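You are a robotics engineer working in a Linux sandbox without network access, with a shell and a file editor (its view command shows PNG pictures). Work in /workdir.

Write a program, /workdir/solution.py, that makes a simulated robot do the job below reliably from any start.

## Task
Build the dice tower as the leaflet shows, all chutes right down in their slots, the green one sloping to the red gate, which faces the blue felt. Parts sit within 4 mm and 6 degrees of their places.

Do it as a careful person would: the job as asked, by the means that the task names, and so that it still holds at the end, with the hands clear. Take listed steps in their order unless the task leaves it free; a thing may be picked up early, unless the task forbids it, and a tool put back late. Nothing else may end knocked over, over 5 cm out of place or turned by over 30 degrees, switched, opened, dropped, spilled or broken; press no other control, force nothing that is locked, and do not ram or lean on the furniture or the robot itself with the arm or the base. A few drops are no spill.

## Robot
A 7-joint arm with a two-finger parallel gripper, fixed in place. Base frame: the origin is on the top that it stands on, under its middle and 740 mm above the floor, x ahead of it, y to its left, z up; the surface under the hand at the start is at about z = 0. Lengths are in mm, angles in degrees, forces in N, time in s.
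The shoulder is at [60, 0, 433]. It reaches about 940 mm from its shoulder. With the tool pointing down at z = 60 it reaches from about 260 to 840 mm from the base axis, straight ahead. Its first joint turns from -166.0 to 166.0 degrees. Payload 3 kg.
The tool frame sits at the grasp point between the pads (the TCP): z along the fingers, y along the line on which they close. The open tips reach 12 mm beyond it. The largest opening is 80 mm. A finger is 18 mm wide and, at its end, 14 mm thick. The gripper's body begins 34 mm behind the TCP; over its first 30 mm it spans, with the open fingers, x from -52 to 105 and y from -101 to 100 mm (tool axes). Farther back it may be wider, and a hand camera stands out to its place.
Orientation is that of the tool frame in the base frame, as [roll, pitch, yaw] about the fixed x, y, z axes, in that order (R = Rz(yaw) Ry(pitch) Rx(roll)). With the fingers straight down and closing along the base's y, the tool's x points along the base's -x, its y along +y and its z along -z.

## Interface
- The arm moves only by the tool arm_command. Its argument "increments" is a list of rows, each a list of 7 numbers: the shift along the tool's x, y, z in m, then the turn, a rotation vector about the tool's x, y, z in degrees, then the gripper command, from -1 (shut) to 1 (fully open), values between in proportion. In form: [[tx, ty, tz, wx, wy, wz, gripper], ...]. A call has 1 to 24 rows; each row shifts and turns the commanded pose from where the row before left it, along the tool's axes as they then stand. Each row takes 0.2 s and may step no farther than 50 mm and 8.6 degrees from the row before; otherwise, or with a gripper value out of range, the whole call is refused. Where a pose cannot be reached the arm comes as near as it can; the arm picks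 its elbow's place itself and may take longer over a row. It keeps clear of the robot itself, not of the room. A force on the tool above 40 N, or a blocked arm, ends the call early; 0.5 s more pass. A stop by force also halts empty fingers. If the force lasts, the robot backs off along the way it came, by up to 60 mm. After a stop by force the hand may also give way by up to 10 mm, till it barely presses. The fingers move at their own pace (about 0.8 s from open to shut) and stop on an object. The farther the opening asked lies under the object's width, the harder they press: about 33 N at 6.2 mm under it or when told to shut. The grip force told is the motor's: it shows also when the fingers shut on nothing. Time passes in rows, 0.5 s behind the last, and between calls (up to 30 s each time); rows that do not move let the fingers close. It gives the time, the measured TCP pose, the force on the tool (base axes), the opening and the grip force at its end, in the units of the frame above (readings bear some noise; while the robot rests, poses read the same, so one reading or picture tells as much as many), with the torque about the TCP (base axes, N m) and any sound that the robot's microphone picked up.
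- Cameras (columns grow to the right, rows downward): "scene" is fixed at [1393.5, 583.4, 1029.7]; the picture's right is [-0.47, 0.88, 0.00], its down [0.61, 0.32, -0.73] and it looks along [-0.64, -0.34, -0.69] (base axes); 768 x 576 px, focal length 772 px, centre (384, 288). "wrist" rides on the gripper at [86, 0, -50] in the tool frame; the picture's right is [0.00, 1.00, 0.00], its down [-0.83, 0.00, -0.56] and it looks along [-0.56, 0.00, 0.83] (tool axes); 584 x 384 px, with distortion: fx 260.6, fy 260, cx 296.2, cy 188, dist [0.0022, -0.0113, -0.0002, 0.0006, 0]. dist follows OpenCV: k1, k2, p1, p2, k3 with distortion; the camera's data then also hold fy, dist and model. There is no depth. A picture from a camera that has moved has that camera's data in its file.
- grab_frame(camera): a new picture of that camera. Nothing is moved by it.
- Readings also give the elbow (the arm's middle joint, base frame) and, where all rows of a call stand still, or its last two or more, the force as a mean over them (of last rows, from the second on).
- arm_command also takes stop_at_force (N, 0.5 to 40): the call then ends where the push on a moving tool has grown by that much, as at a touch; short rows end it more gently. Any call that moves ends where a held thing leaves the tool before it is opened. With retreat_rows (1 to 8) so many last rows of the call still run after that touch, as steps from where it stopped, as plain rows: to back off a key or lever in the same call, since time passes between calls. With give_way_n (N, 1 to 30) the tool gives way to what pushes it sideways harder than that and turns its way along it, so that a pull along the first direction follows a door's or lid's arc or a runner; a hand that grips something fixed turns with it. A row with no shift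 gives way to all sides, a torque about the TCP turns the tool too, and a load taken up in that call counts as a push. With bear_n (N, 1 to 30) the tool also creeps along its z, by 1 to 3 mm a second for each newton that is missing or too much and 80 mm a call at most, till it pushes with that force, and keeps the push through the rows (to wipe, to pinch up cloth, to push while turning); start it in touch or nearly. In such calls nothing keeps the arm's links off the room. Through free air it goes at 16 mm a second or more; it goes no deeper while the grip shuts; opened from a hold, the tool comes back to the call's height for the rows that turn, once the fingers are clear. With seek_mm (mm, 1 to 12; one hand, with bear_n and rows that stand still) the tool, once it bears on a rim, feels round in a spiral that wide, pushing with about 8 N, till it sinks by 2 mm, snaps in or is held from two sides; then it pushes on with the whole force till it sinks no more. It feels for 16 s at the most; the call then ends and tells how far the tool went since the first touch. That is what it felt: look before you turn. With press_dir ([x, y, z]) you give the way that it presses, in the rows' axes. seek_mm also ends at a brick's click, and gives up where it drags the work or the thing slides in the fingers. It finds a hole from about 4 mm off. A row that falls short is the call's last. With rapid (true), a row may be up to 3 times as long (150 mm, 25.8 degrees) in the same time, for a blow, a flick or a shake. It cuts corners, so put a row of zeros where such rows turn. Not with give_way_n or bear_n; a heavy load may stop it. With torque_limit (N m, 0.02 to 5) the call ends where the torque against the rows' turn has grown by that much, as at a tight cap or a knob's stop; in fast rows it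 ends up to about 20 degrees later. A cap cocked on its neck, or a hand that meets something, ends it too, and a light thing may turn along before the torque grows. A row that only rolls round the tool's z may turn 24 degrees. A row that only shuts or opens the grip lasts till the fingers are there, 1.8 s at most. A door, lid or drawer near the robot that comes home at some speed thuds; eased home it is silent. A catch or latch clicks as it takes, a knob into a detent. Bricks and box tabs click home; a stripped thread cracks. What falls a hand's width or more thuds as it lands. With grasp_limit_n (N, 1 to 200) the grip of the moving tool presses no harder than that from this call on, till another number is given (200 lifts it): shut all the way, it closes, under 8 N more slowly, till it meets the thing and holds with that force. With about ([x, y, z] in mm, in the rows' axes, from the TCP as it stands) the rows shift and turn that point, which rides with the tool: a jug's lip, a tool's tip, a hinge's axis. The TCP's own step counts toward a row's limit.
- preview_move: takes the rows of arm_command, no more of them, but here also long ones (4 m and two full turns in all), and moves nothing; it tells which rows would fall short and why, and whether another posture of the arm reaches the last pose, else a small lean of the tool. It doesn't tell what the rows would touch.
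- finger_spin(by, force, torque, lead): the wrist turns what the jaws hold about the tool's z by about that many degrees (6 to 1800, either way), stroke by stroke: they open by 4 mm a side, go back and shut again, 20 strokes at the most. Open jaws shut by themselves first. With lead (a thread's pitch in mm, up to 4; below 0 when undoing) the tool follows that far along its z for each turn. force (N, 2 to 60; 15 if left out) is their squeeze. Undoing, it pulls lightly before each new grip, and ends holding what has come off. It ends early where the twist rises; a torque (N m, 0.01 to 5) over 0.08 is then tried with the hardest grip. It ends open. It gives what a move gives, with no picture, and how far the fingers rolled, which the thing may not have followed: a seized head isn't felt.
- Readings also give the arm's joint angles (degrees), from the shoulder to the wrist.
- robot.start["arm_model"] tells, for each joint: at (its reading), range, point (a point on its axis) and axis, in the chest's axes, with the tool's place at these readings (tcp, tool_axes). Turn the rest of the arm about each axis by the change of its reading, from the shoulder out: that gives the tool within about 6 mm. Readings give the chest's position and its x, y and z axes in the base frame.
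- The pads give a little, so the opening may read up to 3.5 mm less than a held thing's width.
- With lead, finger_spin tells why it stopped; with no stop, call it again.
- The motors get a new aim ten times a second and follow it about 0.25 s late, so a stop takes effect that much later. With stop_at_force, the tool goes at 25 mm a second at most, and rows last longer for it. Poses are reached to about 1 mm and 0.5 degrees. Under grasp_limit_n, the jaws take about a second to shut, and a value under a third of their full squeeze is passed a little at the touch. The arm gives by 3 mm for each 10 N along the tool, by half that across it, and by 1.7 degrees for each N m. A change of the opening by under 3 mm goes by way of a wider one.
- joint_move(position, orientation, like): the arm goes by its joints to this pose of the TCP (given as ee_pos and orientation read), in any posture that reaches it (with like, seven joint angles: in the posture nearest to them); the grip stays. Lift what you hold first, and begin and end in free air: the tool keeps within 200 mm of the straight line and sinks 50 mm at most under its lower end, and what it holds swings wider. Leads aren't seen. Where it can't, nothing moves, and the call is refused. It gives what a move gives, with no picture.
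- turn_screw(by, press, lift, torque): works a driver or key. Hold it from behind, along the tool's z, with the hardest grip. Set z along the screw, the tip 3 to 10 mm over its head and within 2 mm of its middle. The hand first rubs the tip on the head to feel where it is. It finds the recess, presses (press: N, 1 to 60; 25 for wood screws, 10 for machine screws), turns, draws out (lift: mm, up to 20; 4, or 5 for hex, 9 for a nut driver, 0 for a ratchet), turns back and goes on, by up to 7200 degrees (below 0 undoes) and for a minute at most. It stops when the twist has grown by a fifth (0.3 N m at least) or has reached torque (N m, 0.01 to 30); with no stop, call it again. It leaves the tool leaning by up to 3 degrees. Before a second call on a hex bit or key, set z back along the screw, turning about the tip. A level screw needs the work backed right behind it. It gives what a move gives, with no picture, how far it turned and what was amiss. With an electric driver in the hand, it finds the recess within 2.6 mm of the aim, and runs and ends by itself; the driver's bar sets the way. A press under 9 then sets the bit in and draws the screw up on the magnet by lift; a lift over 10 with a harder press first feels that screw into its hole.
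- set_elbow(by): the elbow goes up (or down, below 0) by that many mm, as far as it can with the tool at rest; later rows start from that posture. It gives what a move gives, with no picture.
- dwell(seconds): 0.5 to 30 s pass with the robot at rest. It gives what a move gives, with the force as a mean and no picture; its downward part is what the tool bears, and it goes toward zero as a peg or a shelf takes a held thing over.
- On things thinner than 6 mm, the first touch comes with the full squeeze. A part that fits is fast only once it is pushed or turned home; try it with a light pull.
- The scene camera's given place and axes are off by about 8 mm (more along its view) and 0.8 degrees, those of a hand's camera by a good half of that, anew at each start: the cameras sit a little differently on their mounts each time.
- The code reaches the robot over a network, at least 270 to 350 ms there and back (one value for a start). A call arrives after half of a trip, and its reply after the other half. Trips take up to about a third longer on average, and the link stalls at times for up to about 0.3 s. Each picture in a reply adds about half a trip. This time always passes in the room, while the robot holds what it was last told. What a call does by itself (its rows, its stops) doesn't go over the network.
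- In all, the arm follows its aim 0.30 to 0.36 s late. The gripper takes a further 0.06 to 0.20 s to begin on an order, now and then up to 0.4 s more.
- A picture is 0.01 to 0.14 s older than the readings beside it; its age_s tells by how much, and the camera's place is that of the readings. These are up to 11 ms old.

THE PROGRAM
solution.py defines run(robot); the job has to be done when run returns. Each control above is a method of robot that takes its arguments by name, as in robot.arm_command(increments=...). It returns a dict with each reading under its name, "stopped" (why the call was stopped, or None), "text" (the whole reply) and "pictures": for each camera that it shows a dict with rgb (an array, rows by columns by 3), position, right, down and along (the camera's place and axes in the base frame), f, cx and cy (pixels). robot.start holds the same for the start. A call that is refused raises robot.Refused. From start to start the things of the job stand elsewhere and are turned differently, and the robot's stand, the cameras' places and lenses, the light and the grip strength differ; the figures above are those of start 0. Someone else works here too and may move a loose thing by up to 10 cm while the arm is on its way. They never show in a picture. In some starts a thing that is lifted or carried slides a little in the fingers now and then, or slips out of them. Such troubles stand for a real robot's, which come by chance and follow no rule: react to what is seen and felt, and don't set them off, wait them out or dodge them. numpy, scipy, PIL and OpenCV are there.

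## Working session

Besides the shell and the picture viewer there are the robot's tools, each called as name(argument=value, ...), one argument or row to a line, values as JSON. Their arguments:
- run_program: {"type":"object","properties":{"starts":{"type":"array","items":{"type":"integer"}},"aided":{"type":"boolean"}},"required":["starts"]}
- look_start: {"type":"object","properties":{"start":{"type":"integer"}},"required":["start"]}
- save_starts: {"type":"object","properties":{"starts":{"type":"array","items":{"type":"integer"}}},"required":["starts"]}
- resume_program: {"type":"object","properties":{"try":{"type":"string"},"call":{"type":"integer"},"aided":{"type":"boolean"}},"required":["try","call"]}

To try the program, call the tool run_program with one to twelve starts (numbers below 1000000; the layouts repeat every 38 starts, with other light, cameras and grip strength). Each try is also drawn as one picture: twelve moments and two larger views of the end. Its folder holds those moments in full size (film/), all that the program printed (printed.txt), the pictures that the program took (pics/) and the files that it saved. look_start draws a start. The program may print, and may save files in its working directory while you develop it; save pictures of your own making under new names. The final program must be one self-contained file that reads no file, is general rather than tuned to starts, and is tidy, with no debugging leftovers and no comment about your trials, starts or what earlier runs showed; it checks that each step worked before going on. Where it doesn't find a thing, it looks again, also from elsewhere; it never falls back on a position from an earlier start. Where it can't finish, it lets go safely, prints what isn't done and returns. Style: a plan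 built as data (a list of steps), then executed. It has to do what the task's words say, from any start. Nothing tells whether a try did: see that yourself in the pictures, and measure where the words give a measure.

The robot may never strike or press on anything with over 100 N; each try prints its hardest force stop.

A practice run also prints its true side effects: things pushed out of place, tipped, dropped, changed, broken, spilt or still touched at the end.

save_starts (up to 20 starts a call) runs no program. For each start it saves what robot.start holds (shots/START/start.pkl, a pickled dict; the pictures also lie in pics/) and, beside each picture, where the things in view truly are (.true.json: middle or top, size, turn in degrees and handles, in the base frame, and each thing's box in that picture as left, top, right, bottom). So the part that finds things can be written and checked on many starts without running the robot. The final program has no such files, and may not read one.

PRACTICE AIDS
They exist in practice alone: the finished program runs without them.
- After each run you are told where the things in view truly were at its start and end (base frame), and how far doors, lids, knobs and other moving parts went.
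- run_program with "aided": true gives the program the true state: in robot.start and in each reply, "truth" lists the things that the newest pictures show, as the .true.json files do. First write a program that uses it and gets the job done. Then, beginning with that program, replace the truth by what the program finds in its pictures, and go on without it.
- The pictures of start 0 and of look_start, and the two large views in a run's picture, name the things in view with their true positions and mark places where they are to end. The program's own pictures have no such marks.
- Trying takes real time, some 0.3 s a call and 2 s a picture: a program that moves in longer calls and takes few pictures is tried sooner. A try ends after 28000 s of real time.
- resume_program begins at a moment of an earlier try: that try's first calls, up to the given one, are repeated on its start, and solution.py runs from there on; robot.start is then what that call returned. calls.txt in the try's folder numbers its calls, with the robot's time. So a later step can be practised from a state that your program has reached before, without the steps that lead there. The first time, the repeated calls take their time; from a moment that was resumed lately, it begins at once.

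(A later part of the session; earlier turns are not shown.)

run_program(
  starts=[324,325,326,327,328,329,330,331,332,333,334,335],
  aided=true,
)

```text
start 324: the program ran to its end; ended at 586 s after 295 calls; force stops 0; side effects: none; picture: runs/041_start324/film.png
truly, at the start (base frame, mm): tower base middle [422.0, -399.0, 14.0], turned 71.0 degrees; long chute middle [183.0, -301.0, 42.0], turned 4.0 degrees; short chute middle [188.0, -371.0, 29.0], turned 4.0 degrees; short chute middle [193.0, -441.0, 29.0], turned 4.0 degrees; slotted side wall middle [83.0, -449.0, 95.0], turned 4.0 degrees; slotted side wall middle [78.0, -379.0, 95.0], turned -176.0 degrees; blue end wall middle [695.0, -379.0, 95.0], turned 8.0 degrees; red gate wall middle [704.0, -449.0, 95.0], turned 8.0 degrees; tower crown middle [668.0, -311.0, 23.0], turned 7.0 degrees; tower chute tray middle [133.0, -380.0, 13.0], turned 4.0 degrees; dice tower leaflet middle [444.0, -57.0, 133.0], turned 7.0 degrees
truly, at the end (base frame, mm): tower base middle [422.0, -399.0, 14.0], turned 71.0 degrees; long chute middle [404.0, -452.0, 58.0], turned -19.0 degrees; short chute middle [407.0, -441.0, 114.0], turned 161.0 degrees; short chute middle [402.0, -462.0, 155.0], turned -19.0 degrees; slotted side wall middle [375.0, -441.0, 96.0], turned 71.0 degrees; slotted side wall middle [434.0, -461.0, 96.0], turned 71.0 degrees; blue end wall middle [395.0, -480.0, 96.0], turned -19.0 degrees; red gate wall middle [415.0, -422.0, 96.0], turned -18.0 degrees; tower crown middle [405.0, -451.0, 188.0], turned -19.0 degrees; tower chute tray middle [133.0, -380.0, 13.0], turned 4.0 degrees; dice tower leaflet middle [444.0, -57.0, 133.0], turned 7.0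 degrees; tower wall tray middle [750.0, -377.0, 13.0], turned 8.0 degrees
The dice tower is built.

start 325: the program ran to its end; ended at 555 s after 290 calls; force stops 0; side effects: none; picture: runs/041_start325/film.png
truly, at the start (base frame, mm): tower base middle [395.0, 352.0, 14.0], turned 96.0 degrees; long chute middle [622.0, 283.0, 42.0], turned -176.0 degrees; short chute middle [616.0, 353.0, 29.0], turned -176.0 degrees; short chute middle [611.0, 423.0, 29.0], turned -176.0 degrees; slotted side wall middle [721.0, 431.0, 95.0], turned -176.0 degrees; slotted side wall middle [726.0, 361.0, 95.0], turned 4.0 degrees; blue end wall middle [102.0, 327.0, 95.0], turned 177.0 degrees; red gate wall middle [106.0, 397.0, 95.0], turned 177.0 degrees; tower crown middle [6.0, 373.0, 23.0], turned -10.0 degrees; tower wall tray middle [47.0, 335.0, 13.0], turned 177.0 degrees
truly, at the end (base frame, mm): tower base middle [395.0, 352.0, 14.0], turned 96.0 degrees; long chute middle [402.0, 296.0, 58.0], turned -174.0 degrees; short chute middle [400.0, 308.0, 114.0], turned -174.0 degrees; short chute middle [403.0, 287.0, 155.0], turned 6.0 degrees; slotted side wall middle [371.0, 294.0, 96.0], turned 96.0 degrees; slotted side wall middle [432.0, 301.0, 96.0], turned 96.0 degrees; blue end wall middle [405.0, 267.0, 96.0], turned -174.0 degrees; red gate wall middle [398.0, 328.0, 96.0], turned -174.0 degrees; tower crown middle [402.0, 297.0, 188.0], turned -84.0 degrees; dice tower leaflet middle [392.0, 6.0, 133.0], turned 174.0 degrees; tower chute tray middle [671.0, 362.0, 13.0], turned -176.0 degrees; tower wall tray middle [47.0, 335.0, 13.0], turned 177.0 degrees
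The dice tower is built.

start 326: the program ran to its end; ended at 642 s after 314 calls; force stops 0; side effects: none; picture: runs/041_start326/film.png
truly, at the start (base frame, mm): tower base middle [556.0, 104.0, 14.0], turned 0.0 degrees; long chute middle [337.0, -17.0, 42.0], turned 37.0 degrees; short chute middle [379.0, -74.0, 29.0], turned 37.0 degrees; short chute middle [421.0, -130.0, 29.0], turned 37.0 degrees; slotted side wall middle [332.0, -195.0, 95.0], turned 37.0 degrees; slotted side wall middle [290.0, -139.0, 95.0], turned -143.0 degrees; blue end wall middle [733.0, 328.0, 95.0], turned 46.0 degrees; red gate wall middle [783.0, 279.0, 95.0], turned 46.0 degrees; tower crown middle [760.0, 429.0, 23.0], turned 138.0 degrees; tower chute tray middle [338.0, -110.0, 13.0], turned 37.0 degrees
truly, at the end (base frame, mm): tower base middle [556.0, 104.0, 14.0], turned -25.0 degrees; long chute middle [505.0, 127.0, 58.0], turned 65.0 degrees; short chute middle [516.0, 123.0, 114.0], turned 65.0 degrees; short chute middle [497.0, 132.0, 155.0], turned 65.0 degrees; slotted side wall middle [519.0, 155.0, 96.0], turned -25.0 degrees; slotted side wall middle [493.0, 99.0, 96.0], turned -25.0 degrees; blue end wall middle [478.0, 140.0, 96.0], turned 65.0 degrees; red gate wall middle [534.0, 114.0, 96.0], turned 65.0 degrees; tower crown middle [506.0, 126.0, 188.0], turned 65.0 degrees; dice tower leaflet middle [303.0, 348.0, 133.0], turned 53.0 degrees; tower chute tray middle [338.0, -112.0, 13.0], turned 37.0 degrees; tower wall tray middle [774.0, 364.0, 13.0], turned 46.0 degrees
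The dice tower is built.

start 327: the program ran to its end; ended at 617 s after 316 calls; force stops 0; side effects: none; picture: runs/041_start327/film.png
truly, at the start (base frame, mm): tower base middle [504.0, 278.0, 14.0], turned 102.0 degrees; long chute middle [683.0, 267.0, 42.0], turned 170.0 degrees; short chute middle [695.0, 337.0, 29.0], turned 170.0 degrees; short chute middle [706.0, 406.0, 29.0], turned 170.0 degrees; slotted side wall middle [815.0, 387.0, 95.0], turned 170.0 degrees; slotted side wall middle [803.0, 318.0, 95.0], turned -10.0 degrees; blue end wall middle [229.0, 315.0, 95.0], turned 172.0 degrees; red gate wall middle [239.0, 384.0, 95.0], turned 172.0 degrees; tower crown middle [100.0, 320.0, 23.0], turned 171.0 degrees; tower wall tray middle [175.0, 327.0, 13.0], turned 172.0 degrees
truly, at the end (base frame, mm): tower base middle [487.0, 331.0, 14.0], turned 115.0 degrees; long chute middle [510.0, 280.0, 58.0], turned 25.0 degrees; short chute middle [506.0, 292.0, 114.0], turned -155.0 degrees; short chute middle [516.0, 272.0, 155.0], turned -155.0 degrees; slotted side wall middle [482.0, 268.0, 96.0], turned 115.0 degrees; slotted side wall middle [538.0, 295.0, 96.0], turned 115.0 degrees; blue end wall middle [523.0, 254.0, 96.0], turned -155.0 degrees; red gate wall middle [497.0, 309.0, 96.0], turned -155.0 degrees; tower crown middle [510.0, 281.0, 188.0], turned 115.0 degrees; tower chute tray middle [749.0, 331.0, 13.0], turned 171.0 degrees; dice tower leaflet middle [494.0, 0.0, 133.0], turned -173.0 degrees; tower wall tray middle [175.0, 327.0, 13.0], turned 172.0 degrees
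The dice tower is built.

start 328: the program ran to its end; ended at 620 s after 307 calls; force stops 0; side effects: none; picture: runs/041_start328/film.png
truly, at the start (base frame, mm): tower base middle [564.0, 113.0, 14.0], turned 120.0 degrees; long chute middle [336.0, -7.0, 42.0], turned 50.0 degrees; short chute middle [390.0, -52.0, 29.0], turned 50.0 degrees; short chute middle [443.0, -97.0, 29.0], turned 50.0 degrees; slotted side wall middle [372.0, -182.0, 95.0], turned 50.0 degrees; slotted side wall middle [319.0, -136.0, 95.0], turned -130.0 degrees; blue end wall middle [726.0, 327.0, 95.0], turned 43.0 degrees; red gate wall middle [774.0, 276.0, 95.0], turned 43.0 degrees; tower crown middle [824.0, 373.0, 23.0], turned 73.0 degrees; dice tower leaflet middle [307.0, 333.0, 133.0], turned 54.0 degrees; tower wall tray middle [770.0, 361.0, 13.0], turned 43.0 degrees
truly, at the end (base frame, mm): tower base middle [564.0, 114.0, 14.0], turned 120.0 degrees; long chute middle [591.0, 65.0, 58.0], turned -150.0 degrees; short chute middle [585.0, 75.0, 114.0], turned 30.0 degrees; short chute middle [597.0, 57.0, 155.0], turned 30.0 degrees; slotted side wall middle [564.0, 51.0, 96.0], turned 120.0 degrees; slotted side wall middle [618.0, 82.0, 96.0], turned 120.0 degrees; blue end wall middle [607.0, 40.0, 96.0], turned 30.0 degrees; red gate wall middle [576.0, 93.0, 96.0], turned 30.0 degrees; tower crown middle [591.0, 66.0, 188.0], turned 30.0 degrees; tower chute tray middle [358.0, -97.0, 13.0], turned 50.0 degrees; dice tower leaflet middle [307.0, 333.0, 133.0], turned 54.0 degrees; tower wall tray middle [769.0, 361.0, 13.0], turned 43.0 degrees
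The dice tower is built.

start 329: the program ran to its end; ended at 586 s after 298 calls; force stops 0; side effects: none; picture: runs/041_start329/film.png
truly, at the start (base frame, mm): tower base middle [548.0, 292.0, 14.0], turned -91.0 degrees; long chute middle [737.0, 266.0, 42.0], turned -172.0 degrees; short chute middle [728.0, 335.0, 29.0], turned -172.0 degrees; short chute middle [718.0, 405.0, 29.0], turned -172.0 degrees; slotted side wall middle [827.0, 419.0, 95.0], turned -172.0 degrees; slotted side wall middle [837.0, 350.0, 95.0], turned 8.0 degrees; blue end wall middle [204.0, 339.0, 95.0], turned -167.0 degrees; red gate wall middle [189.0, 407.0, 95.0], turned -167.0 degrees; tower crown middle [73.0, 379.0, 23.0], turned 160.0 degrees; dice tower leaflet middle [446.0, 30.0, 133.0], turned -174.0 degrees
truly, at the end (base frame, mm): tower base middle [548.0, 293.0, 14.0], turned -91.0 degrees; long chute middle [550.0, 349.0, 58.0], turned 179.0 degrees; short chute middle [549.0, 337.0, 114.0], turned 179.0 degrees; short chute middle [551.0, 358.0, 155.0], turned 179.0 degrees; slotted side wall middle [581.0, 347.0, 96.0], turned -91.0 degrees; slotted side wall middle [519.0, 348.0, 96.0], turned -91.0 degrees; blue end wall middle [550.0, 378.0, 96.0], turned 179.0 degrees; red gate wall middle [549.0, 317.0, 96.0], turned 179.0 degrees; tower crown middle [550.0, 347.0, 188.0], turned 89.0 degrees; tower chute tray middle [781.0, 349.0, 13.0], turned -173.0 degrees; dice tower leaflet middle [446.0, 30.0, 133.0], turned -174.0 degrees
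The dice tower is built.

start 330: the program ran to its end; ended at 639 s after 315 calls; force stops 0; side effects: none; picture: runs/041_start330/film.png
truly, at the start (base frame, mm): tower base middle [487.0, 158.0, 14.0], turned -95.0 degrees; long chute middle [293.0, 23.0, 42.0], turned 53.0 degrees; short chute middle [349.0, -19.0, 29.0], turned 53.0 degrees; short chute middle [405.0, -61.0, 29.0], turned 53.0 degrees; slotted side wall middle [340.0, -149.0, 95.0], turned 53.0 degrees; slotted side wall middle [284.0, -107.0, 95.0], turned -127.0 degrees; blue end wall middle [714.0, 323.0, 95.0], turned 38.0 degrees; red gate wall middle [757.0, 267.0, 95.0], turned 38.0 degrees; tower crown middle [764.0, 443.0, 23.0], turned -110.0 degrees; dice tower leaflet middle [338.0, 365.0, 133.0], turned 43.0 degrees
truly, at the end (base frame, mm): tower base middle [530.0, 133.0, 14.0], turned -103.0 degrees; long chute middle [543.0, 188.0, 58.0], turned -13.0 degrees; short chute middle [541.0, 176.0, 114.0], turned -13.0 degrees; short chute middle [545.0, 197.0, 155.0], turned 167.0 degrees; slotted side wall middle [573.0, 179.0, 96.0], turned -103.0 degrees; slotted side wall middle [513.0, 193.0, 96.0], turned -103.0 degrees; blue end wall middle [550.0, 216.0, 96.0], turned -13.0 degrees; red gate wall middle [536.0, 157.0, 96.0], turned -13.0 degrees; tower crown middle [544.0, 187.0, 188.0], turned 167.0 degrees; dice tower leaflet middle [338.0, 365.0, 133.0], turned 43.0 degrees; tower wall tray middle [761.0, 352.0, 13.0], turned 38.0 degrees; tower chute tray middle [320.0, -66.0, 13.0], turned 54.0 degrees
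Trying to measure the camera's mount: the pictures of the base do not agree.
The dice tower is built.

start 331: the program ran to its end; ended at 602 s after 299 calls; force stops 0; side effects: none; picture: runs/041_start331/film.png
truly, at the start (base frame, mm): tower base middle [550.0, 402.0, 14.0], turned -91.0 degrees; long chute middle [776.0, 237.0, 42.0], turned -155.0 degrees; short chute middle [747.0, 300.0, 29.0], turned -155.0 degrees; short chute middle [718.0, 364.0, 29.0], turned -155.0 degrees; slotted side wall middle [818.0, 410.0, 95.0], turned -155.0 degrees; slotted side wall middle [847.0, 346.0, 95.0], turned 25.0 degrees; blue end wall middle [234.0, 342.0, 95.0], turned -161.0 degrees; red gate wall middle [211.0, 408.0, 95.0], turned -161.0 degrees; tower crown middle [87.0, 362.0, 23.0], turned -161.0 degrees; tower wall tray middle [180.0, 329.0, 13.0], turned -161.0 degrees; dice tower leaflet middle [440.0, 11.0, 133.0], turned 175.0 degrees
truly, at the end (base frame, mm): tower base middle [551.0, 401.0, 14.0], turned -65.0 degrees; long chute middle [527.0, 452.0, 58.0], turned -155.0 degrees; short chute middle [532.0, 441.0, 114.0], turned -155.0 degrees; short chute middle [523.0, 461.0, 155.0], turned -155.0 degrees; slotted side wall middle [555.0, 464.0, 96.0], turned -65.0 degrees; slotted side wall middle [499.0, 438.0, 96.0], turned -65.0 degrees; blue end wall middle [514.0, 479.0, 96.0], turned -155.0 degrees; red gate wall middle [540.0, 423.0, 96.0], turned -155.0 degrees; tower crown middle [527.0, 451.0, 188.0], turned 115.0 degrees; tower chute tray middle [795.0, 328.0, 13.0], turned -155.0 degrees; tower wall tray middle [180.0, 329.0, 13.0], turned -161.0 degrees
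The dice tower is built.

start 332: the program ran to its end; ended at 615 s after 305 calls; force stops 0; side effects: none; picture: runs/041_start332/film.png
truly, at the start (base frame, mm): tower base middle [148.0, 514.0, 14.0], turned -68.0 degrees; short chute middle [261.0, 276.0, 29.0], turned 91.0 degrees; short chute middle [331.0, 277.0, 29.0], turned 91.0 degrees; slotted side wall middle [333.0, 167.0, 95.0], turned 91.0 degrees; slotted side wall middle [263.0, 166.0, 95.0], turned -89.0 degrees; blue end wall middle [246.0, 777.0, 95.0], turned 87.0 degrees; red gate wall middle [316.0, 773.0, 95.0], turned 87.0 degrees; tower crown middle [340.0, 503.0, 15.0], turned 31.0 degrees; tower chute tray middle [267.0, 221.0, 13.0], turned 91.0 degrees
truly, at the end (base frame, mm): tower base middle [148.0, 512.0, 14.0], turned -56.0 degrees; long chute middle [116.0, 558.0, 58.0], turned 34.0 degrees; short chute middle [122.0, 548.0, 114.0], turned 34.0 degrees; short chute middle [110.0, 566.0, 155.0], turned -146.0 degrees; slotted side wall middle [142.0, 575.0, 96.0], turned -56.0 degrees; slotted side wall middle [91.0, 540.0, 96.0], turned -56.0 degrees; blue end wall middle [99.0, 583.0, 96.0], turned 35.0 degrees; red gate wall middle [134.0, 532.0, 96.0], turned 34.0 degrees; tower crown middle [117.0, 558.0, 188.0], turned 35.0 degrees; dice tower leaflet middle [-88.0, 515.0, 133.0], turned 87.0 degrees; tower wall tray middle [254.0, 832.0, 13.0], turned 87.0 degrees
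The dice tower is built.

start 333: the program ran to its end; ended at 608 s after 300 calls; force stops 0; side effects: none; picture: runs/041_start333/film.png
truly, at the start (base frame, mm): tower base middle [533.0, 64.0, 14.0], turned -112.0 degrees; long chute middle [308.0, -65.0, 42.0], turned 38.0 degrees; short chute middle [351.0, -120.0, 29.0], turned 38.0 degrees; short chute middle [394.0, -175.0, 29.0], turned 38.0 degrees; slotted side wall middle [307.0, -243.0, 95.0], turned 38.0 degrees; slotted side wall middle [264.0, -188.0, 95.0], turned -142.0 degrees; blue end wall middle [721.0, 291.0, 95.0], turned 36.0 degrees; red gate wall middle [762.0, 234.0, 95.0], turned 36.0 degrees; tower crown middle [773.0, 396.0, 23.0], turned 177.0 degrees; tower chute tray middle [311.0, -158.0, 13.0], turned 38.0 degrees
truly, at the end (base frame, mm): tower base middle [533.0, 63.0, 14.0], turned -113.0 degrees; long chute middle [554.0, 115.0, 58.0], turned -23.0 degrees; short chute middle [551.0, 104.0, 114.0], turned -23.0 degrees; short chute middle [558.0, 124.0, 155.0], turned 157.0 degrees; slotted side wall middle [583.0, 102.0, 96.0], turned -113.0 degrees; slotted side wall middle [526.0, 126.0, 96.0], turned -112.0 degrees; blue end wall middle [566.0, 142.0, 96.0], turned -23.0 degrees; red gate wall middle [542.0, 86.0, 96.0], turned -22.0 degrees; tower crown middle [555.0, 114.0, 188.0], turned 158.0 degrees; dice tower leaflet middle [325.0, 306.0, 133.0], turned 36.0 degrees; tower wall tray middle [769.0, 319.0, 13.0], turned 36.0 degrees; tower chute tray middle [311.0, -159.0, 13.0], turned 38.0 degrees
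The dice tower is built.

start 334: the program ran to its end; ended at 624 s after 301 calls; force stops 0; side effects: none; picture: runs/041_start334/film.png
truly, at the start (base frame, mm): tower base middle [464.0, 426.0, 14.0], turned 1.0 degrees; long chute middle [750.0, 241.0, 42.0], turned -174.0 degrees; short chute middle [742.0, 310.0, 29.0], turned -174.0 degrees; short chute middle [735.0, 380.0, 29.0], turned -174.0 degrees; slotted side wall middle [844.0, 392.0, 95.0], turned -174.0 degrees; slotted side wall middle [852.0, 323.0, 95.0], turned 6.0 degrees; blue end wall middle [228.0, 320.0, 95.0], turned 177.0 degrees; red gate wall middle [232.0, 390.0, 95.0], turned 177.0 degrees; tower crown middle [115.0, 352.0, 23.0], turned -171.0 degrees; dice tower leaflet middle [474.0, 21.0, 133.0], turned -169.0 degrees
truly, at the end (base frame, mm): tower base middle [503.0, 406.0, 14.0], turned -12.0 degrees; long chute middle [449.0, 418.0, 58.0], turned -102.0 degrees; short chute middle [460.0, 416.0, 114.0], turned -102.0 degrees; short chute middle [440.0, 421.0, 155.0], turned -102.0 degrees; slotted side wall middle [456.0, 448.0, 96.0], turned -12.0 degrees; slotted side wall middle [443.0, 388.0, 96.0], turned -12.0 degrees; blue end wall middle [420.0, 424.0, 96.0], turned 78.0 degrees; red gate wall middle [480.0, 411.0, 96.0], turned 78.0 degrees; tower crown middle [450.0, 418.0, 188.0], turned 168.0 degrees; tower wall tray middle [173.0, 328.0, 13.0], turned 177.0 degrees; tower chute tray middle [797.0, 319.0, 13.0], turned -173.0 degrees; dice tower leaflet middle [474.0, 21.0, 133.0], turned -169.0 degrees
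The dice tower is built.

start 335: the program ran to its end; ended at 669 s after 317 calls; force stops 0; side effects: none; picture: runs/041_start335/film.png
truly, at the start (base frame, mm): tower base middle [481.0, 261.0, 14.0], turned -122.0 degrees; long chute middle [694.0, 199.0, 42.0], turned -173.0 degrees; short chute middle [685.0, 269.0, 29.0], turned -173.0 degrees; short chute middle [677.0, 338.0, 29.0], turned -173.0 degrees; slotted side wall middle [786.0, 352.0, 95.0], turned -173.0 degrees; slotted side wall middle [795.0, 283.0, 95.0], turned 7.0 degrees; blue end wall middle [129.0, 268.0, 95.0], turned 169.0 degrees; red gate wall middle [143.0, 336.0, 95.0], turned 169.0 degrees; tower crown middle [21.0, 314.0, 23.0], turned -179.0 degrees; dice tower leaflet middle [432.0, -39.0, 133.0], turned 178.0 degrees
truly, at the end (base frame, mm): tower base middle [481.0, 264.0, 14.0], turned -109.0 degrees; short chute middle [495.0, 306.0, 114.0], turned 161.0 degrees; short chute middle [503.0, 326.0, 155.0], turned 161.0 degrees; slotted side wall middle [470.0, 326.0, 96.0], turned -109.0 degrees; blue end wall middle [509.0, 345.0, 96.0], turned 161.0 degrees; red gate wall middle [489.0, 287.0, 96.0], turned 161.0 degrees; tower crown middle [500.0, 316.0, 188.0], turned 71.0 degrees; tower chute tray middle [740.0, 280.0, 13.0], turned -173.0 degrees; dice tower leaflet middle [432.0, -39.0, 133.0], turned 178.0 degrees
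The dice tower is built.
```

```bash
cd /workdir && cp final_v13.py solution.py; grep -E "REFUSED|NOTE|TROUBLE|ledge" runs/041*/trace.txt | cut -c1-250
```

```text
runs/041_start326/trace.txt:[274] ledge -0.22
runs/041_start328/trace.txt:[111] REFUSED joint_move it found no way there; nothing moved [-22.3  24.2  35.7 156.6 103.3 -14.1  37.4] [-59.11  -0.49  49.43 162.47  95.67  26.43  -1.46]
runs/041_start328/trace.txt:[111] NOTE hop refused 3
runs/041_start330/trace.txt:[19] TROUBLE Trouble('the pictures of the base do not agree')
runs/041_start330/trace.txt:[19] NOTE recover False
runs/041_start335/trace.txt:[69] ledge 0.30
```

```bash
cd /workdir && python3 rep.py 041 | cut -c1-400; DROP=1 python3 dev.py
```

```text
324 (L20) |0 |1 |2 |3 |4 |5 |6 |7 |8 |9 |10 |11 t 536.30 cpu 19.71 :: The dice tower is built.
325 (L21) |0 |1 |2 |3 |4 |5 |6 |7 |8 |9 |10 |11 t 501.30 cpu 15.70 :: The dice tower is built.
326 (L22) |0 |1 |2 shift |3 |4 |5 |6 |7 |8 |9 |10 hops5 |11 t 588.80 cpu 18.47 :: The dice tower is built.
327 (L23) |0 |1 |2 shift shift |3 |4 |5 |6 |7 |8 |9 |10 |11 t 562.10 cpu 18.52 :: The dice tower is built.
328 (L24) |0 |1 |2 |3 |4 |5 |6 [111] NOTE hop refused 3 |7 |8 |9 |10 |11 t 551.70 cpu 19.55 :: The dice tower is built.
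329 (L25) |0 |1 |2 |3 |4 |5 |6 |7 |8 |9 |10 |11 t 529.10 cpu 18.66 :: The dice tower is built.
330 (L26) |0 |1 [19] TROUBLE Trouble('the pictures of the base do not agree') [19] NOTE recover False |1 |2 |3 |4 |5 |6 |7 |8 |9 |10 SLIDE[273][-0.3, -1.0, 12.6] tilt 0/0.05 SLIDE[276][-1.0, -0.2, 12.4] tilt 0/0.27 SLIDE[280][-1.6, 0.5, 12.4] tilt 1/0.19 |11 t 587.00 cpu 21.51 :: Trying to measure the camera's mount: the pictures of the base do not agree.
The dice tower is built.
331 (L27) |0 |1 |2 shift |3 |4 |5 |6 |7 |8 |9 |10 |11 t 547.90 cpu 17.65 :: The dice tower is built.
332 (L28) |0 |1 [28] spot crown 0.67 |2 shift |3 |4 |5 |6 |7 |8 |9 |10 SLIDE[260][-0.4, 0.4, 11.6] tilt 0/0.12 SLIDE[263][0.9, 0.8, 11.1] tilt 0/0.10 SLIDE[267][0.2, 1.0, 11.5] tilt 0/0.17 |11 t 561.40 cpu 18.24 :: The dice tower is built.
333 (L29) |0 |1 |2 |3 |4 |5 |6 |7 |8 |9 |10 |11 t 554.40 cpu 18.98 :: The dice tower is built.
334 (L30) |0 |1 |2 shift |3 |4 |5 |6 |7 SLIDE[161][-2.6, 0.3, 11.6] tilt 45/45.00 SLIDE[165][-2.9, 0.3, 11.5] tilt 45/45.00 |8 |9 |10 |11 t 570.00 cpu 18.68 :: The dice tower is built.
335 (L31) |0 |1 |2 shift |3 hops2 |4 |5 |6 |7 |8 |9 |10 |11 t 613.40 cpu 19.71 :: The dice tower is built.
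```

run_program(
  starts=[144,145,146,147,148,149,150,151,152,153,154,155],
  aided=true,
)

```text
start 144: the program ran to its end; ended at 883 s after 484 calls; force stops 0; side effects: tower side0 on the floor; picture: runs/042_start144/film.png
truly, at the start (base frame, mm): tower base middle [464.0, 426.0, 14.0], turned 1.0 degrees; long chute middle [750.0, 241.0, 42.0], turned -174.0 degrees; short chute middle [742.0, 310.0, 29.0], turned -174.0 degrees; short chute middle [735.0, 380.0, 29.0], turned -174.0 degrees; slotted side wall middle [844.0, 392.0, 95.0], turned -174.0 degrees; slotted side wall middle [852.0, 323.0, 95.0], turned 6.0 degrees; blue end wall middle [228.0, 320.0, 95.0], turned 177.0 degrees; red gate wall middle [232.0, 390.0, 95.0], turned 177.0 degrees; tower crown middle [115.0, 352.0, 23.0], turned -171.0 degrees; dice tower leaflet middle [474.0, 21.0, 133.0], turned -169.0 degrees
truly, at the end (base frame, mm): tower base middle [504.0, 407.0, 14.0], turned -12.0 degrees; long chute middle [750.0, 241.0, 42.0], turned -174.0 degrees; short chute middle [742.0, 310.0, 29.0], turned -174.0 degrees; short chute middle [734.0, 380.0, 29.0], turned -173.0 degrees; slotted side wall middle [988.0, 910.0, -701.0], turned 124.0 degrees; slotted side wall middle [852.0, 323.0, 95.0], turned 6.0 degrees; blue end wall middle [228.0, 320.0, 95.0], turned 177.0 degrees; red gate wall middle [232.0, 390.0, 95.0], turned 177.0 degrees; tower crown middle [115.0, 352.0, 23.0], turned -171.0 degrees; dice tower leaflet middle [474.0, 21.0, 133.0], turned -169.0 degrees; tower wall tray middle [173.0, 328.0, 13.0], turned 177.0 degrees
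Trying to stand the first side wall: test drop.
Trying to stand the first side wall: the first side wall cannot be stood up.
Trying to stand the first side wall: cannot find the first side wall.
Trying to stand the first side wall: cannot find the first side wall.
Trying to stand the first side wall: cannot find the first side wall.
Trying to stand the first side wall: cannot find the first side wall.
Trying to stand the first side wall: the arm fell short.
Trying to stand down: the arm fell short.
Trying to stand down: the arm fell short.
Trying to stand down: the arm fell short.
Trying to stand down: the arm fell short.
Trying to stand down: the arm fell short.
Trying to stand down: the arm fell short.
Trying to stand down: the arm fell short.
Not done: stand the first side wall, stand the second side wall, keep the base to hand, slide in the green chute, slide in the middle chute, slide in the top chute, stand the red gate wall, stand the blue wall, put on the crown.

start 145: the program ran to its end; ended at 899 s after 440 calls; force stops 0; side effects: none; picture: runs/042_start145/film.png
truly, at the start (base frame, mm): tower base middle [481.0, 261.0, 14.0], turned -122.0 degrees; long chute middle [694.0, 199.0, 42.0], turned -173.0 degrees; short chute middle [685.0, 269.0, 29.0], turned -173.0 degrees; short chute middle [677.0, 338.0, 29.0], turned -173.0 degrees; slotted side wall middle [786.0, 352.0, 95.0], turned -173.0 degrees; slotted side wall middle [795.0, 283.0, 95.0], turned 7.0 degrees; blue end wall middle [129.0, 268.0, 95.0], turned 169.0 degrees; red gate wall middle [143.0, 336.0, 95.0], turned 169.0 degrees; tower crown middle [21.0, 314.0, 23.0], turned -179.0 degrees; tower wall tray middle [76.0, 283.0, 13.0], turned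 169.0 degrees
truly, at the end (base frame, mm): tower base middle [482.0, 261.0, 14.0], turned -109.0 degrees; short chute middle [497.0, 303.0, 114.0], turned 161.0 degrees; short chute middle [505.0, 323.0, 155.0], turned 161.0 degrees; slotted side wall middle [529.0, 303.0, 96.0], turned -109.0 degrees; slotted side wall middle [471.0, 324.0, 96.0], turned -109.0 degrees; blue end wall middle [510.0, 343.0, 96.0], turned 161.0 degrees; red gate wall middle [490.0, 284.0, 96.0], turned 161.0 degrees; tower crown middle [501.0, 314.0, 188.0], turned 71.0 degrees; tower chute tray middle [739.0, 280.0, 13.0], turned -173.0 degrees; dice tower leaflet middle [432.0, -39.0, 133.0], turned 178.0 degrees
Trying to slide in the green chute: test drop.
Trying to slide in the green chute: the green chute does not stand ready.
The dice tower is built.

start 146: the program ran to its end; ended at 862 s after 426 calls; force stops 0; side effects: none; picture: runs/042_start146/film.png
truly, at the start (base frame, mm): tower base middle [566.0, 137.0, 14.0], turned -52.0 degrees; long chute middle [344.0, -1.0, 42.0], turned 40.0 degrees; short chute middle [389.0, -55.0, 29.0], turned 40.0 degrees; short chute middle [434.0, -109.0, 29.0], turned 40.0 degrees; slotted side wall middle [349.0, -179.0, 95.0], turned 40.0 degrees; slotted side wall middle [304.0, -125.0, 95.0], turned -140.0 degrees; blue end wall middle [717.0, 322.0, 95.0], turned 58.0 degrees; red gate wall middle [776.0, 285.0, 95.0], turned 58.0 degrees; tower crown middle [780.0, 436.0, 23.0], turned 147.0 degrees; dice tower leaflet middle [318.0, 367.0, 133.0], turned 42.0 degrees; tower wall tray middle [751.0, 366.0, 13.0], turned 58.0 degrees
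truly, at the end (base frame, mm): tower base middle [566.0, 137.0, 14.0], turned -52.0 degrees; long chute middle [531.0, 181.0, 58.0], turned 38.0 degrees; short chute middle [539.0, 173.0, 114.0], turned 38.0 degrees; short chute middle [527.0, 190.0, 155.0], turned -142.0 degrees; slotted side wall middle [557.0, 200.0, 96.0], turned -52.0 degrees; slotted side wall middle [508.0, 162.0, 96.0], turned -52.0 degrees; blue end wall middle [513.0, 205.0, 96.0], turned 38.0 degrees; red gate wall middle [551.0, 156.0, 96.0], turned -142.0 degrees; tower crown middle [532.0, 181.0, 188.0], turned -142.0 degrees; dice tower leaflet middle [318.0, 367.0, 133.0], turned 42.0 degrees; tower chute tray middle [351.0, -94.0, 13.0], turned 39.0 degrees; tower wall tray middle [751.0, 366.0, 13.0], turned 58.0 degrees
Trying to stand the red gate wall: test drop.
Trying to stand the red gate wall: the fingers missed the red wall.
Trying to stand the red gate wall: the red wall has moved.
The dice tower is built.

start 147: the program ran to its end; ended at 832 s after 417 calls; force stops 0; side effects: none; picture: runs/042_start147/film.png
truly, at the start (base frame, mm): tower base middle [467.0, 178.0, 14.0], turned -149.0 degrees; long chute middle [315.0, 39.0, 42.0], turned 43.0 degrees; short chute middle [363.0, -12.0, 29.0], turned 43.0 degrees; short chute middle [410.0, -63.0, 29.0], turned 43.0 degrees; slotted side wall middle [330.0, -138.0, 95.0], turned 43.0 degrees; slotted side wall middle [282.0, -87.0, 95.0], turned -137.0 degrees; blue end wall middle [752.0, 368.0, 95.0], turned 36.0 degrees; red gate wall middle [792.0, 311.0, 95.0], turned 36.0 degrees; tower crown middle [766.0, 463.0, 23.0], turned -41.0 degrees; tower chute tray middle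 [326.0, -53.0, 13.0], turned 43.0 degrees; dice tower leaflet middle [372.0, 410.0, 133.0], turned 45.0 degrees
truly, at the end (base frame, mm): tower base middle [507.0, 149.0, 14.0], turned -119.0 degrees; long chute middle [534.0, 199.0, 58.0], turned -29.0 degrees; short chute middle [528.0, 188.0, 114.0], turned -29.0 degrees; short chute middle [539.0, 207.0, 155.0], turned 151.0 degrees; slotted side wall middle [561.0, 182.0, 96.0], turned -119.0 degrees; slotted side wall middle [507.0, 212.0, 96.0], turned -119.0 degrees; blue end wall middle [549.0, 224.0, 96.0], turned -29.0 degrees; red gate wall middle [519.0, 170.0, 96.0], turned -29.0 degrees; tower crown middle [534.0, 198.0, 188.0], turned 151.0 degrees; dice tower leaflet middle [372.0, 410.0, 133.0], turned 45.0 degrees; tower wall tray middle [803.0, 394.0, 13.0], turned 36.0 degrees; tower chute tray middle [324.0, -52.0, 13.0], turned 43.0 degrees
Trying to set the base to hand: the base has moved.
Trying to stand the blue wall: test drop.
The dice tower is built.

start 148: the program ran to its end; ended at 709 s after 363 calls; force stops 0; side effects: none; picture: runs/042_start148/film.png
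truly, at the start (base frame, mm): tower base middle [466.0, 388.0, 14.0], turned 147.0 degrees; long chute middle [756.0, 232.0, 42.0], turned -164.0 degrees; short chute middle [738.0, 299.0, 29.0], turned -164.0 degrees; short chute middle [719.0, 367.0, 29.0], turned -164.0 degrees; slotted side wall middle [825.0, 397.0, 95.0], turned -164.0 degrees; slotted side wall middle [844.0, 329.0, 95.0], turned 16.0 degrees; blue end wall middle [227.0, 339.0, 95.0], turned -170.0 degrees; red gate wall middle [215.0, 408.0, 95.0], turned -170.0 degrees; tower crown middle [109.0, 344.0, 23.0], turned -158.0 degrees; dice tower leaflet middle [498.0, 10.0, 133.0], turned -169.0 degrees
truly, at the end (base frame, mm): tower base middle [467.0, 389.0, 14.0], turned 146.0 degrees; short chute middle [504.0, 365.0, 114.0], turned -124.0 degrees; short chute middle [521.0, 352.0, 155.0], turned -124.0 degrees; slotted side wall middle [495.0, 333.0, 96.0], turned 146.0 degrees; slotted side wall middle [529.0, 384.0, 96.0], turned 146.0 degrees; blue end wall middle [538.0, 341.0, 96.0], turned -124.0 degrees; red gate wall middle [487.0, 375.0, 96.0], turned -123.0 degrees; tower crown middle [513.0, 358.0, 188.0], turned 147.0 degrees; tower chute tray middle [789.0, 320.0, 13.0], turned -164.0 degrees; dice tower leaflet middle [498.0, 10.0, 133.0], turned -169.0 degrees; tower wall tray middle [172.0, 335.0, 13.0], turned -170.0 degrees
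Trying to stand the red gate wall: test drop.
The dice tower is built.

start 149: the program ran to its end; ended at 664 s after 371 calls; force stops 0; side effects: none; picture: runs/042_start149/film.png
truly, at the start (base frame, mm): tower base middle [279.0, 421.0, 14.0], turned 90.0 degrees; long chute middle [263.0, 165.0, 42.0], turned 101.0 degrees; short chute middle [332.0, 178.0, 29.0], turned 101.0 degrees; short chute middle [401.0, 191.0, 29.0], turned 101.0 degrees; slotted side wall middle [421.0, 83.0, 95.0], turned 101.0 degrees; slotted side wall middle [353.0, 70.0, 95.0], turned -79.0 degrees; blue end wall middle [346.0, 704.0, 95.0], turned 99.0 degrees; red gate wall middle [415.0, 715.0, 95.0], turned 99.0 degrees; tower crown middle [330.0, 793.0, 23.0], turned -86.0 degrees; dice tower leaflet middle [12.0, 458.0, 133.0], turned 95.0 degrees; tower chute tray middle [347.0, 125.0, 13.0], turned 101.0 degrees
truly, at the end (base frame, mm): tower base middle [279.0, 421.0, 14.0], turned 90.0 degrees; long chute middle [263.0, 165.0, 42.0], turned 101.0 degrees; short chute middle [332.0, 178.0, 29.0], turned 101.0 degrees; short chute middle [401.0, 191.0, 29.0], turned 101.0 degrees; slotted side wall middle [383.0, 90.0, 106.0], turned 101.0 degrees; slotted side wall middle [350.0, 70.0, 95.0], turned -79.0 degrees; blue end wall middle [346.0, 704.0, 95.0], turned 99.0 degrees; red gate wall middle [415.0, 715.0, 95.0], turned 99.0 degrees; tower crown middle [330.0, 793.0, 23.0], turned -86.0 degrees; dice tower leaflet middle [12.0, 458.0, 133.0], turned 95.0 degrees
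Trying to stand the first side wall: test drop.
Trying to stand the first side wall: cannot find the first side wall.
Trying to stand the first side wall: cannot find the first side wall.
Trying to stand the first side wall: cannot find the first side wall.
Trying to stand the first side wall: cannot find the first side wall.
Trying to stand the first side wall: cannot find the first side wall.
Trying to stand the first side wall: cannot find the first side wall.
Not done: stand the first side wall, stand the second side wall, keep the base to hand, slide in the green chute, slide in the middle chute, slide in the top chute, stand the red gate wall, stand the blue wall, put on the crown.

start 150: the program ran to its end; ended at 840 s after 399 calls; force stops 0; side effects: none; picture: runs/042_start150/film.png
truly, at the start (base frame, mm): tower base middle [517.0, 200.0, 14.0], turned -139.0 degrees; long chute middle [322.0, 7.0, 42.0], turned 30.0 degrees; short chute middle [357.0, -54.0, 29.0], turned 30.0 degrees; short chute middle [392.0, -114.0, 29.0], turned 30.0 degrees; slotted side wall middle [296.0, -169.0, 95.0], turned 30.0 degrees; slotted side wall middle [261.0, -109.0, 95.0], turned -150.0 degrees; blue end wall middle [713.0, 327.0, 95.0], turned 40.0 degrees; red gate wall middle [758.0, 273.0, 95.0], turned 40.0 degrees; tower crown middle [759.0, 428.0, 23.0], turned 14.0 degrees; dice tower leaflet middle [321.0, 353.0, 133.0], turned 40.0 degrees; tower wall tray middle [759.0, 358.0, 13.0], turned 40.0 degrees; tower chute tray middle [311.0, -86.0, 13.0], turned 30.0 degrees
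truly, at the end (base frame, mm): tower base middle [502.0, 187.0, 14.0], turned -126.0 degrees; short chute middle [529.0, 222.0, 114.0], turned 144.0 degrees; short chute middle [541.0, 241.0, 155.0], turned 144.0 degrees; slotted side wall middle [560.0, 213.0, 96.0], turned -126.0 degrees; slotted side wall middle [510.0, 250.0, 96.0], turned -126.0 degrees; blue end wall middle [553.0, 256.0, 96.0], turned -36.0 degrees; red gate wall middle [517.0, 206.0, 96.0], turned -36.0 degrees; tower crown middle [535.0, 232.0, 188.0], turned 54.0 degrees; dice tower leaflet middle [321.0, 353.0, 133.0], turned 40.0 degrees; tower wall tray middle [759.0, 358.0, 13.0], turned 40.0 degrees
Trying to slide in the middle chute: test drop.
The dice tower is built.

start 151: the program ran to its end; ended at 1346 s after 545 calls; force stops 0; side effects: none; picture: runs/042_start151/film.png
truly, at the start (base frame, mm): tower base middle [545.0, 116.0, 14.0], turned 79.0 degrees; long chute middle [334.0, -15.0, 42.0], turned 45.0 degrees; short chute middle [383.0, -65.0, 29.0], turned 45.0 degrees; short chute middle [432.0, -115.0, 29.0], turned 45.0 degrees; slotted side wall middle [354.0, -192.0, 95.0], turned 45.0 degrees; slotted side wall middle [305.0, -142.0, 95.0], turned -135.0 degrees; blue end wall middle [716.0, 338.0, 95.0], turned 47.0 degrees; red gate wall middle [767.0, 291.0, 95.0], turned 47.0 degrees; tower crown middle [785.0, 422.0, 23.0], turned 41.0 degrees; tower chute tray middle [348.0, -107.0, 13.0], turned 45.0 degrees
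truly, at the end (base frame, mm): tower base middle [545.0, 116.0, 14.0], turned 79.0 degrees; long chute middle [534.0, 61.0, 58.0], turned -11.0 degrees; short chute middle [537.0, 73.0, 114.0], turned 169.0 degrees; short chute middle [532.0, 52.0, 155.0], turned -11.0 degrees; slotted side wall middle [504.0, 68.0, 96.0], turned 79.0 degrees; slotted side wall middle [565.0, 56.0, 96.0], turned 79.0 degrees; blue end wall middle [528.0, 32.0, 96.0], turned -11.0 degrees; red gate wall middle [540.0, 92.0, 96.0], turned -11.0 degrees; tower crown middle [535.0, 62.0, 188.0], turned -11.0 degrees; tower chute tray middle [350.0, -109.0, 13.0], turned 44.0 degrees; dice tower leaflet middle [310.0, 335.0, 133.0], turned 49.0 degrees
Trying to slide in the green chute: test drop.
Trying to slide in the green chute: the green chute does not stand ready.
Trying to put on the crown: the crown has moved.
The dice tower is built.

start 152: the program ran to its end; ended at 751 s after 373 calls; force stops 0; side effects: none; picture: runs/042_start152/film.png
truly, at the start (base frame, mm): tower base middle [548.0, 135.0, 14.0], turned -145.0 degrees; long chute middle [311.0, 9.0, 42.0], turned 43.0 degrees; short chute middle [359.0, -43.0, 29.0], turned 43.0 degrees; short chute middle [406.0, -94.0, 29.0], turned 43.0 degrees; slotted side wall middle [326.0, -169.0, 95.0], turned 43.0 degrees; slotted side wall middle [278.0, -117.0, 95.0], turned -137.0 degrees; blue end wall middle [725.0, 281.0, 95.0], turned 52.0 degrees; red gate wall middle [779.0, 238.0, 95.0], turned 52.0 degrees; tower crown middle [843.0, 325.0, 23.0], turned 73.0 degrees; dice tower leaflet middle [306.0, 338.0, 133.0], turned 55.0 degrees
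truly, at the end (base frame, mm): tower base middle [548.0, 135.0, 14.0], turned -119.0 degrees; long chute middle [576.0, 184.0, 58.0], turned -29.0 degrees; short chute middle [569.0, 174.0, 114.0], turned 151.0 degrees; short chute middle [579.0, 193.0, 155.0], turned 151.0 degrees; slotted side wall middle [602.0, 168.0, 96.0], turned -119.0 degrees; slotted side wall middle [548.0, 199.0, 96.0], turned -119.0 degrees; blue end wall middle [590.0, 210.0, 96.0], turned -29.0 degrees; red gate wall middle [560.0, 157.0, 96.0], turned -29.0 degrees; tower crown middle [575.0, 183.0, 188.0], turned -29.0 degrees; dice tower leaflet middle [306.0, 338.0, 133.0], turned 55.0 degrees; tower wall tray middle [763.0, 321.0, 13.0], turned 51.0 degrees; tower chute tray middle [323.0, -84.0, 13.0], turned 43.0 degrees
Trying to stand the red gate wall: test drop.
The dice tower is built.

start 153: the program ran to its end; ended at 743 s after 363 calls; force stops 0; side effects: none; picture: runs/042_start153/film.png
truly, at the start (base frame, mm): tower base middle [442.0, 276.0, 14.0], turned 122.0 degrees; long chute middle [744.0, 234.0, 42.0], turned -161.0 degrees; short chute middle [721.0, 301.0, 29.0], turned -161.0 degrees; short chute middle [698.0, 367.0, 29.0], turned -161.0 degrees; slotted side wall middle [802.0, 403.0, 95.0], turned -161.0 degrees; slotted side wall middle [825.0, 337.0, 95.0], turned 19.0 degrees; blue end wall middle [210.0, 357.0, 95.0], turned -176.0 degrees; red gate wall middle [206.0, 427.0, 95.0], turned -176.0 degrees; tower crown middle [88.0, 369.0, 23.0], turned 121.0 degrees; tower wall tray middle [155.0, 358.0, 13.0], turned -176.0 degrees
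truly, at the end (base frame, mm): tower base middle [442.0, 276.0, 14.0], turned 135.0 degrees; long chute middle [481.0, 236.0, 58.0], turned -135.0 degrees; short chute middle [473.0, 245.0, 114.0], turned -135.0 degrees; short chute middle [489.0, 230.0, 155.0], turned -135.0 degrees; slotted side wall middle [459.0, 215.0, 96.0], turned 135.0 degrees; slotted side wall middle [502.0, 259.0, 96.0], turned 135.0 degrees; blue end wall middle [503.0, 215.0, 96.0], turned -135.0 degrees; red gate wall middle [459.0, 259.0, 96.0], turned -135.0 degrees; tower crown middle [481.0, 237.0, 188.0], turned 45.0 degrees; dice tower leaflet middle [491.0, 15.0, 133.0], turned -178.0 degrees; tower chute tray middle [772.0, 324.0, 13.0], turned -161.0 degrees; tower wall tray middle [155.0, 358.0, 13.0], turned -177.0 degrees
Trying to stand the blue wall: test drop.
The dice tower is built.

start 154: the program ran to its end; ended at 711 s after 358 calls; force stops 0; side effects: none; picture: runs/042_start154/film.png
truly, at the start (base frame, mm): tower base middle [530.0, 178.0, 14.0], turned 31.0 degrees; long chute middle [396.0, 9.0, 42.0], turned 42.0 degrees; short chute middle [443.0, -42.0, 29.0], turned 42.0 degrees; short chute middle [491.0, -94.0, 29.0], turned 42.0 degrees; slotted side wall middle [410.0, -168.0, 95.0], turned 42.0 degrees; slotted side wall middle [362.0, -117.0, 95.0], turned -138.0 degrees; blue end wall middle [806.0, 324.0, 95.0], turned 63.0 degrees; red gate wall middle [868.0, 292.0, 95.0], turned 63.0 degrees; tower crown middle [671.0, 74.0, 15.0], turned 20.0 degrees; dice tower leaflet middle [365.0, 362.0, 133.0], turned 46.0 degrees; tower chute tray middle [406.0, -83.0, 13.0], turned 42.0 degrees
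truly, at the end (base frame, mm): tower base middle [531.0, 179.0, 14.0], turned 57.0 degrees; long chute middle [500.0, 133.0, 58.0], turned -34.0 degrees; short chute middle [506.0, 143.0, 114.0], turned 146.0 degrees; short chute middle [496.0, 124.0, 155.0], turned -34.0 degrees; slotted side wall middle [475.0, 150.0, 96.0], turned 56.0 degrees; slotted side wall middle [527.0, 116.0, 96.0], turned 57.0 degrees; blue end wall middle [484.0, 108.0, 96.0], turned 146.0 degrees; red gate wall middle [518.0, 159.0, 96.0], turned 146.0 degrees; tower crown middle [502.0, 133.0, 188.0], turned -34.0 degrees; dice tower leaflet middle [365.0, 362.0, 133.0], turned 46.0 degrees; tower chute tray middle [406.0, -83.0, 13.0], turned 42.0 degrees
Trying to put on the crown: the crown has moved.
Trying to put on the crown: test drop.
The dice tower is built.

start 155: the program ran to its end; ended at 720 s after 361 calls; force stops 0; side effects: none; picture: runs/042_start155/film.png
truly, at the start (base frame, mm): tower base middle [381.0, -416.0, 14.0], turned 180.0 degrees; long chute middle [128.0, -307.0, 42.0], turned 0.0 degrees; short chute middle [129.0, -377.0, 29.0], turned 0.0 degrees; short chute middle [129.0, -447.0, 29.0], turned 0.0 degrees; slotted side wall middle [19.0, -448.0, 95.0], turned 0.0 degrees; slotted side wall middle [19.0, -378.0, 95.0], turned -180.0 degrees; blue end wall middle [632.0, -415.0, 95.0], turned 11.0 degrees; red gate wall middle [645.0, -484.0, 95.0], turned 11.0 degrees; tower crown middle [743.0, -380.0, 23.0], turned -79.0 degrees; dice tower leaflet middle [399.0, -57.0, 133.0], turned 19.0 degrees
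truly, at the end (base frame, mm): tower base middle [373.0, -329.0, 14.0], turned -153.0 degrees; long chute middle [423.0, -302.0, 58.0], turned 117.0 degrees; short chute middle [413.0, -309.0, 114.0], turned -63.0 degrees; short chute middle [431.0, -298.0, 155.0], turned 117.0 degrees; slotted side wall middle [436.0, -331.0, 96.0], turned -153.0 degrees; slotted side wall middle [408.0, -276.0, 96.0], turned -153.0 degrees; blue end wall middle [449.0, -289.0, 96.0], turned -63.0 degrees; red gate wall middle [395.0, -317.0, 96.0], turned -63.0 degrees; tower crown middle [422.0, -304.0, 188.0], turned -153.0 degrees; dice tower leaflet middle [399.0, -57.0, 133.0], turned 19.0 degrees; tower wall tray middle [687.0, -410.0, 13.0], turned 11.0 degrees
Trying to set the base to hand: the base has moved.
Trying to stand the blue wall: test drop.
The dice tower is built.
```

```bash
cd /workdir && cp final_v13.py solution.py; python3 rep2.py 042 | cut -c1-900
```

```text
144 (L30) 
   [61] step 3 TESTDROP first side wall s0.96 s0.96 I0.84 [814.24 416.98 25.47] [-0.14 0.97 0.19] DRAG s0.97 I0.79 [767.73 445.85 18.33] [-0.09 0.98 0.17] DRAG s0.98 I0.79 [758.09 446.31 18.1 ] [-0.09 0.98 0.17] DRAG DRAG [120]!the first side wall cannot be stood up') s0.62 I0.12 [657.3 550.23 6.4 ] [-0. 1. -0.03] s0.67 s0.63 s0.65 s0.63 s0.66 s0.60 s0.65 [186]!cannot find the first side wall') s0.62 s0.60 s0.63 s0.61 s0.65 s0.66 s0.60 s0.67 [249]!cannot find the first side wall') s0.63 s0.61 s0.63 s0.61 s0.63 s0.60 s0.63 s0.59 s0.67 s0.64 [328]!cannot find the first side wall') s0.64 s0.61 s0.60 s0.62 s0.61 s0.62 s0.59 s0.71 s0.62 [401]!cannot find the first side wall') s0.62 s0.64 s0.64 s0.60 s0.63 s0.58 s0.62 [460]!the arm fell short') 
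   => Not done: stand the first side wall, stand the second side w
145 (L31) 
   [134] step 6 TESTDROP green chute [740.7 s1.00 s0.98 I0.77 [744.17 318.03 25.63] [ 0.09 -0.99 0.07] - G74.00/0.06 c73.40 UP [177]!the green chute does not stand ready') s1.00 I0.81 [380.98 291.95 3.29] [ 0. -1. 0.02] - - G68.90/0.48 touch c67.10 LYING s1.00 I0.83 [337.18 281.02 2.54] [-0. -1. -0.] G74.00/0.17 touch c72.90 RACK G5/0.52 c4.90 DONE 
   => The dice tower is built.
146 (L32) 
   [220] step 9 TESTDROP red wall [713.37 s0.98 s0.94 I0.68 [617.51 170.09 27.55] [-0.01 0.96 0.29] - - G66.00/0.29 c64.70 LYING s0.99 I0.74 [381.4 -60.72 23.18] [-0.05 -1. 0. ] G66.00/0.15 touch c0.10 [281]!the fingers missed the red wall') s0.98 I0.73 [361.6 -75.08 23.04] [-0. 1. 0.] G66.00/0.12 c65.40 RACK G5/0.34 [330]!the red wall has moved') G5/0.34 c4.70 DONE 
   => The dice tower is built.
147 (L33) 
   other [36] TROUBLE Trouble('the base has moved') 
   [304] step 10 TESTDROP blue wall [606.28 s0.98 s0.99 I0.88 [637.66 229.31 1.72] [-0.02 1. 0. ] G66.00/0.21 c64.80 RACK G5/0.46 c4.80 feels2 DONE 
   => The dice tower is built.
148 (L34) 
   [219] step 9 TESTDROP red wall [282.69 s0.97 s0.99 I0.74 [380.63 433.13 30.2 ] [-0. 1. 0.] G66.00/0.35 c65.40 RACK G5/0.52 c4.70 DONE 
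   => The dice tower is built.
149 (L35) 
   [49] step 3 TESTDROP first side wall s0.70 s0.72 s0.61 s0.76 s0.65 s0.66 [96]!cannot find the first side wall') s0.72 s0.68 s0.57 s0.75 s0.68 s0.68 [143]!cannot find the first side wall') s0.70 s0.74 s0.62 s0.77 s0.65 s0.67 [195]!cannot find the first side wall') s0.71 s0.77 s0.68 s0.76 s0.69 s0.67 [249]!cannot find the first side wall') s0.73 s0.69 s0.62 s0.73 s0.65 s0.66 s0.63 [312]!cannot find the first side wall') s0.69 s0.73 s0.64 s0.75 s0.62 s0.69 [365]!cannot find the first side wall') 
   => Not done: stand the first side wall, stand the second side w
150 (L36) 
   [168] step 7 TESTDROP first yellow chute s0.97 s0.98 I0.69 [384.23 95.6 9.73] [0.17 0.97 0.16] - - G41.90/0.40 c39.80 LYING s0.94 I0.66 [474.13 9.7 2.03] [0. 1. 0.] G74.00/0.07 touch c72.40 RACK G5/0.29 c4.60 DONE 
   => The dice tower is built.
151 (L37) 
   [114] step 6 TESTDROP green chute [ s0.94 s0.99 I0.71 [ 404.6 -206.37 20.92] [0.14 0.97 0.18] G74.00/0.00 c73.10 RACK UP [287]!the green chute does not stand ready') s0.99 I0.70 [412.65 94.68 3.11] [-0.01 -1. -0.06] - G74.00/0.04 touch c72.70 UP G5/0.46 c4.70 DONE 
   other [508] TROUBLE Trouble('the crown has moved') 
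   => The dice tower is built.
152 (L0) 
   [238] step 9 TESTDROP red wall [491.13 s0.99 s0.99 I0.82 [536.61 -41.07 3.73] [-0.02 1. 0. ] G66.00/0.18 c65.00 RACK G5/0.38 c4.40 DONE 
   => The dice tower is built.
153 (L1) 
   [256] step 10 TESTDROP blue wall [287.79 s0.97 s0.99 I0.80 [426.35 379.28 25.62] [-0.29 0.94 -0.19] G66.00/0.41 touch c64.90 RACK G5/0.48 c4.30 DONE 
   => The dice tower is built.
154 (L2) 
   other [283] TROUBLE Trouble('the crown has moved') 
   [311] step 11 TESTDROP crown [610.11 1.6 s0.89 s0.77 I0.64 [608.24 24.12 14.83] [-0.01 0. 1. ] G11/0.50 G11/0.51 c10.90 
   => The dice tower is built.
155 (L3) 
   other [35] TROUBLE Trouble('the base has moved') 
   [262] step 10 TESTDROP blue wall [ s0.98 s0.99 I0.83 [ 669.85 -357.6 32.84] [0.13 0.96 0.23] G66.00/0.08 c65.00 RACK G5/0.37 c4.60 DONE 
   => The dice tower is built.
```

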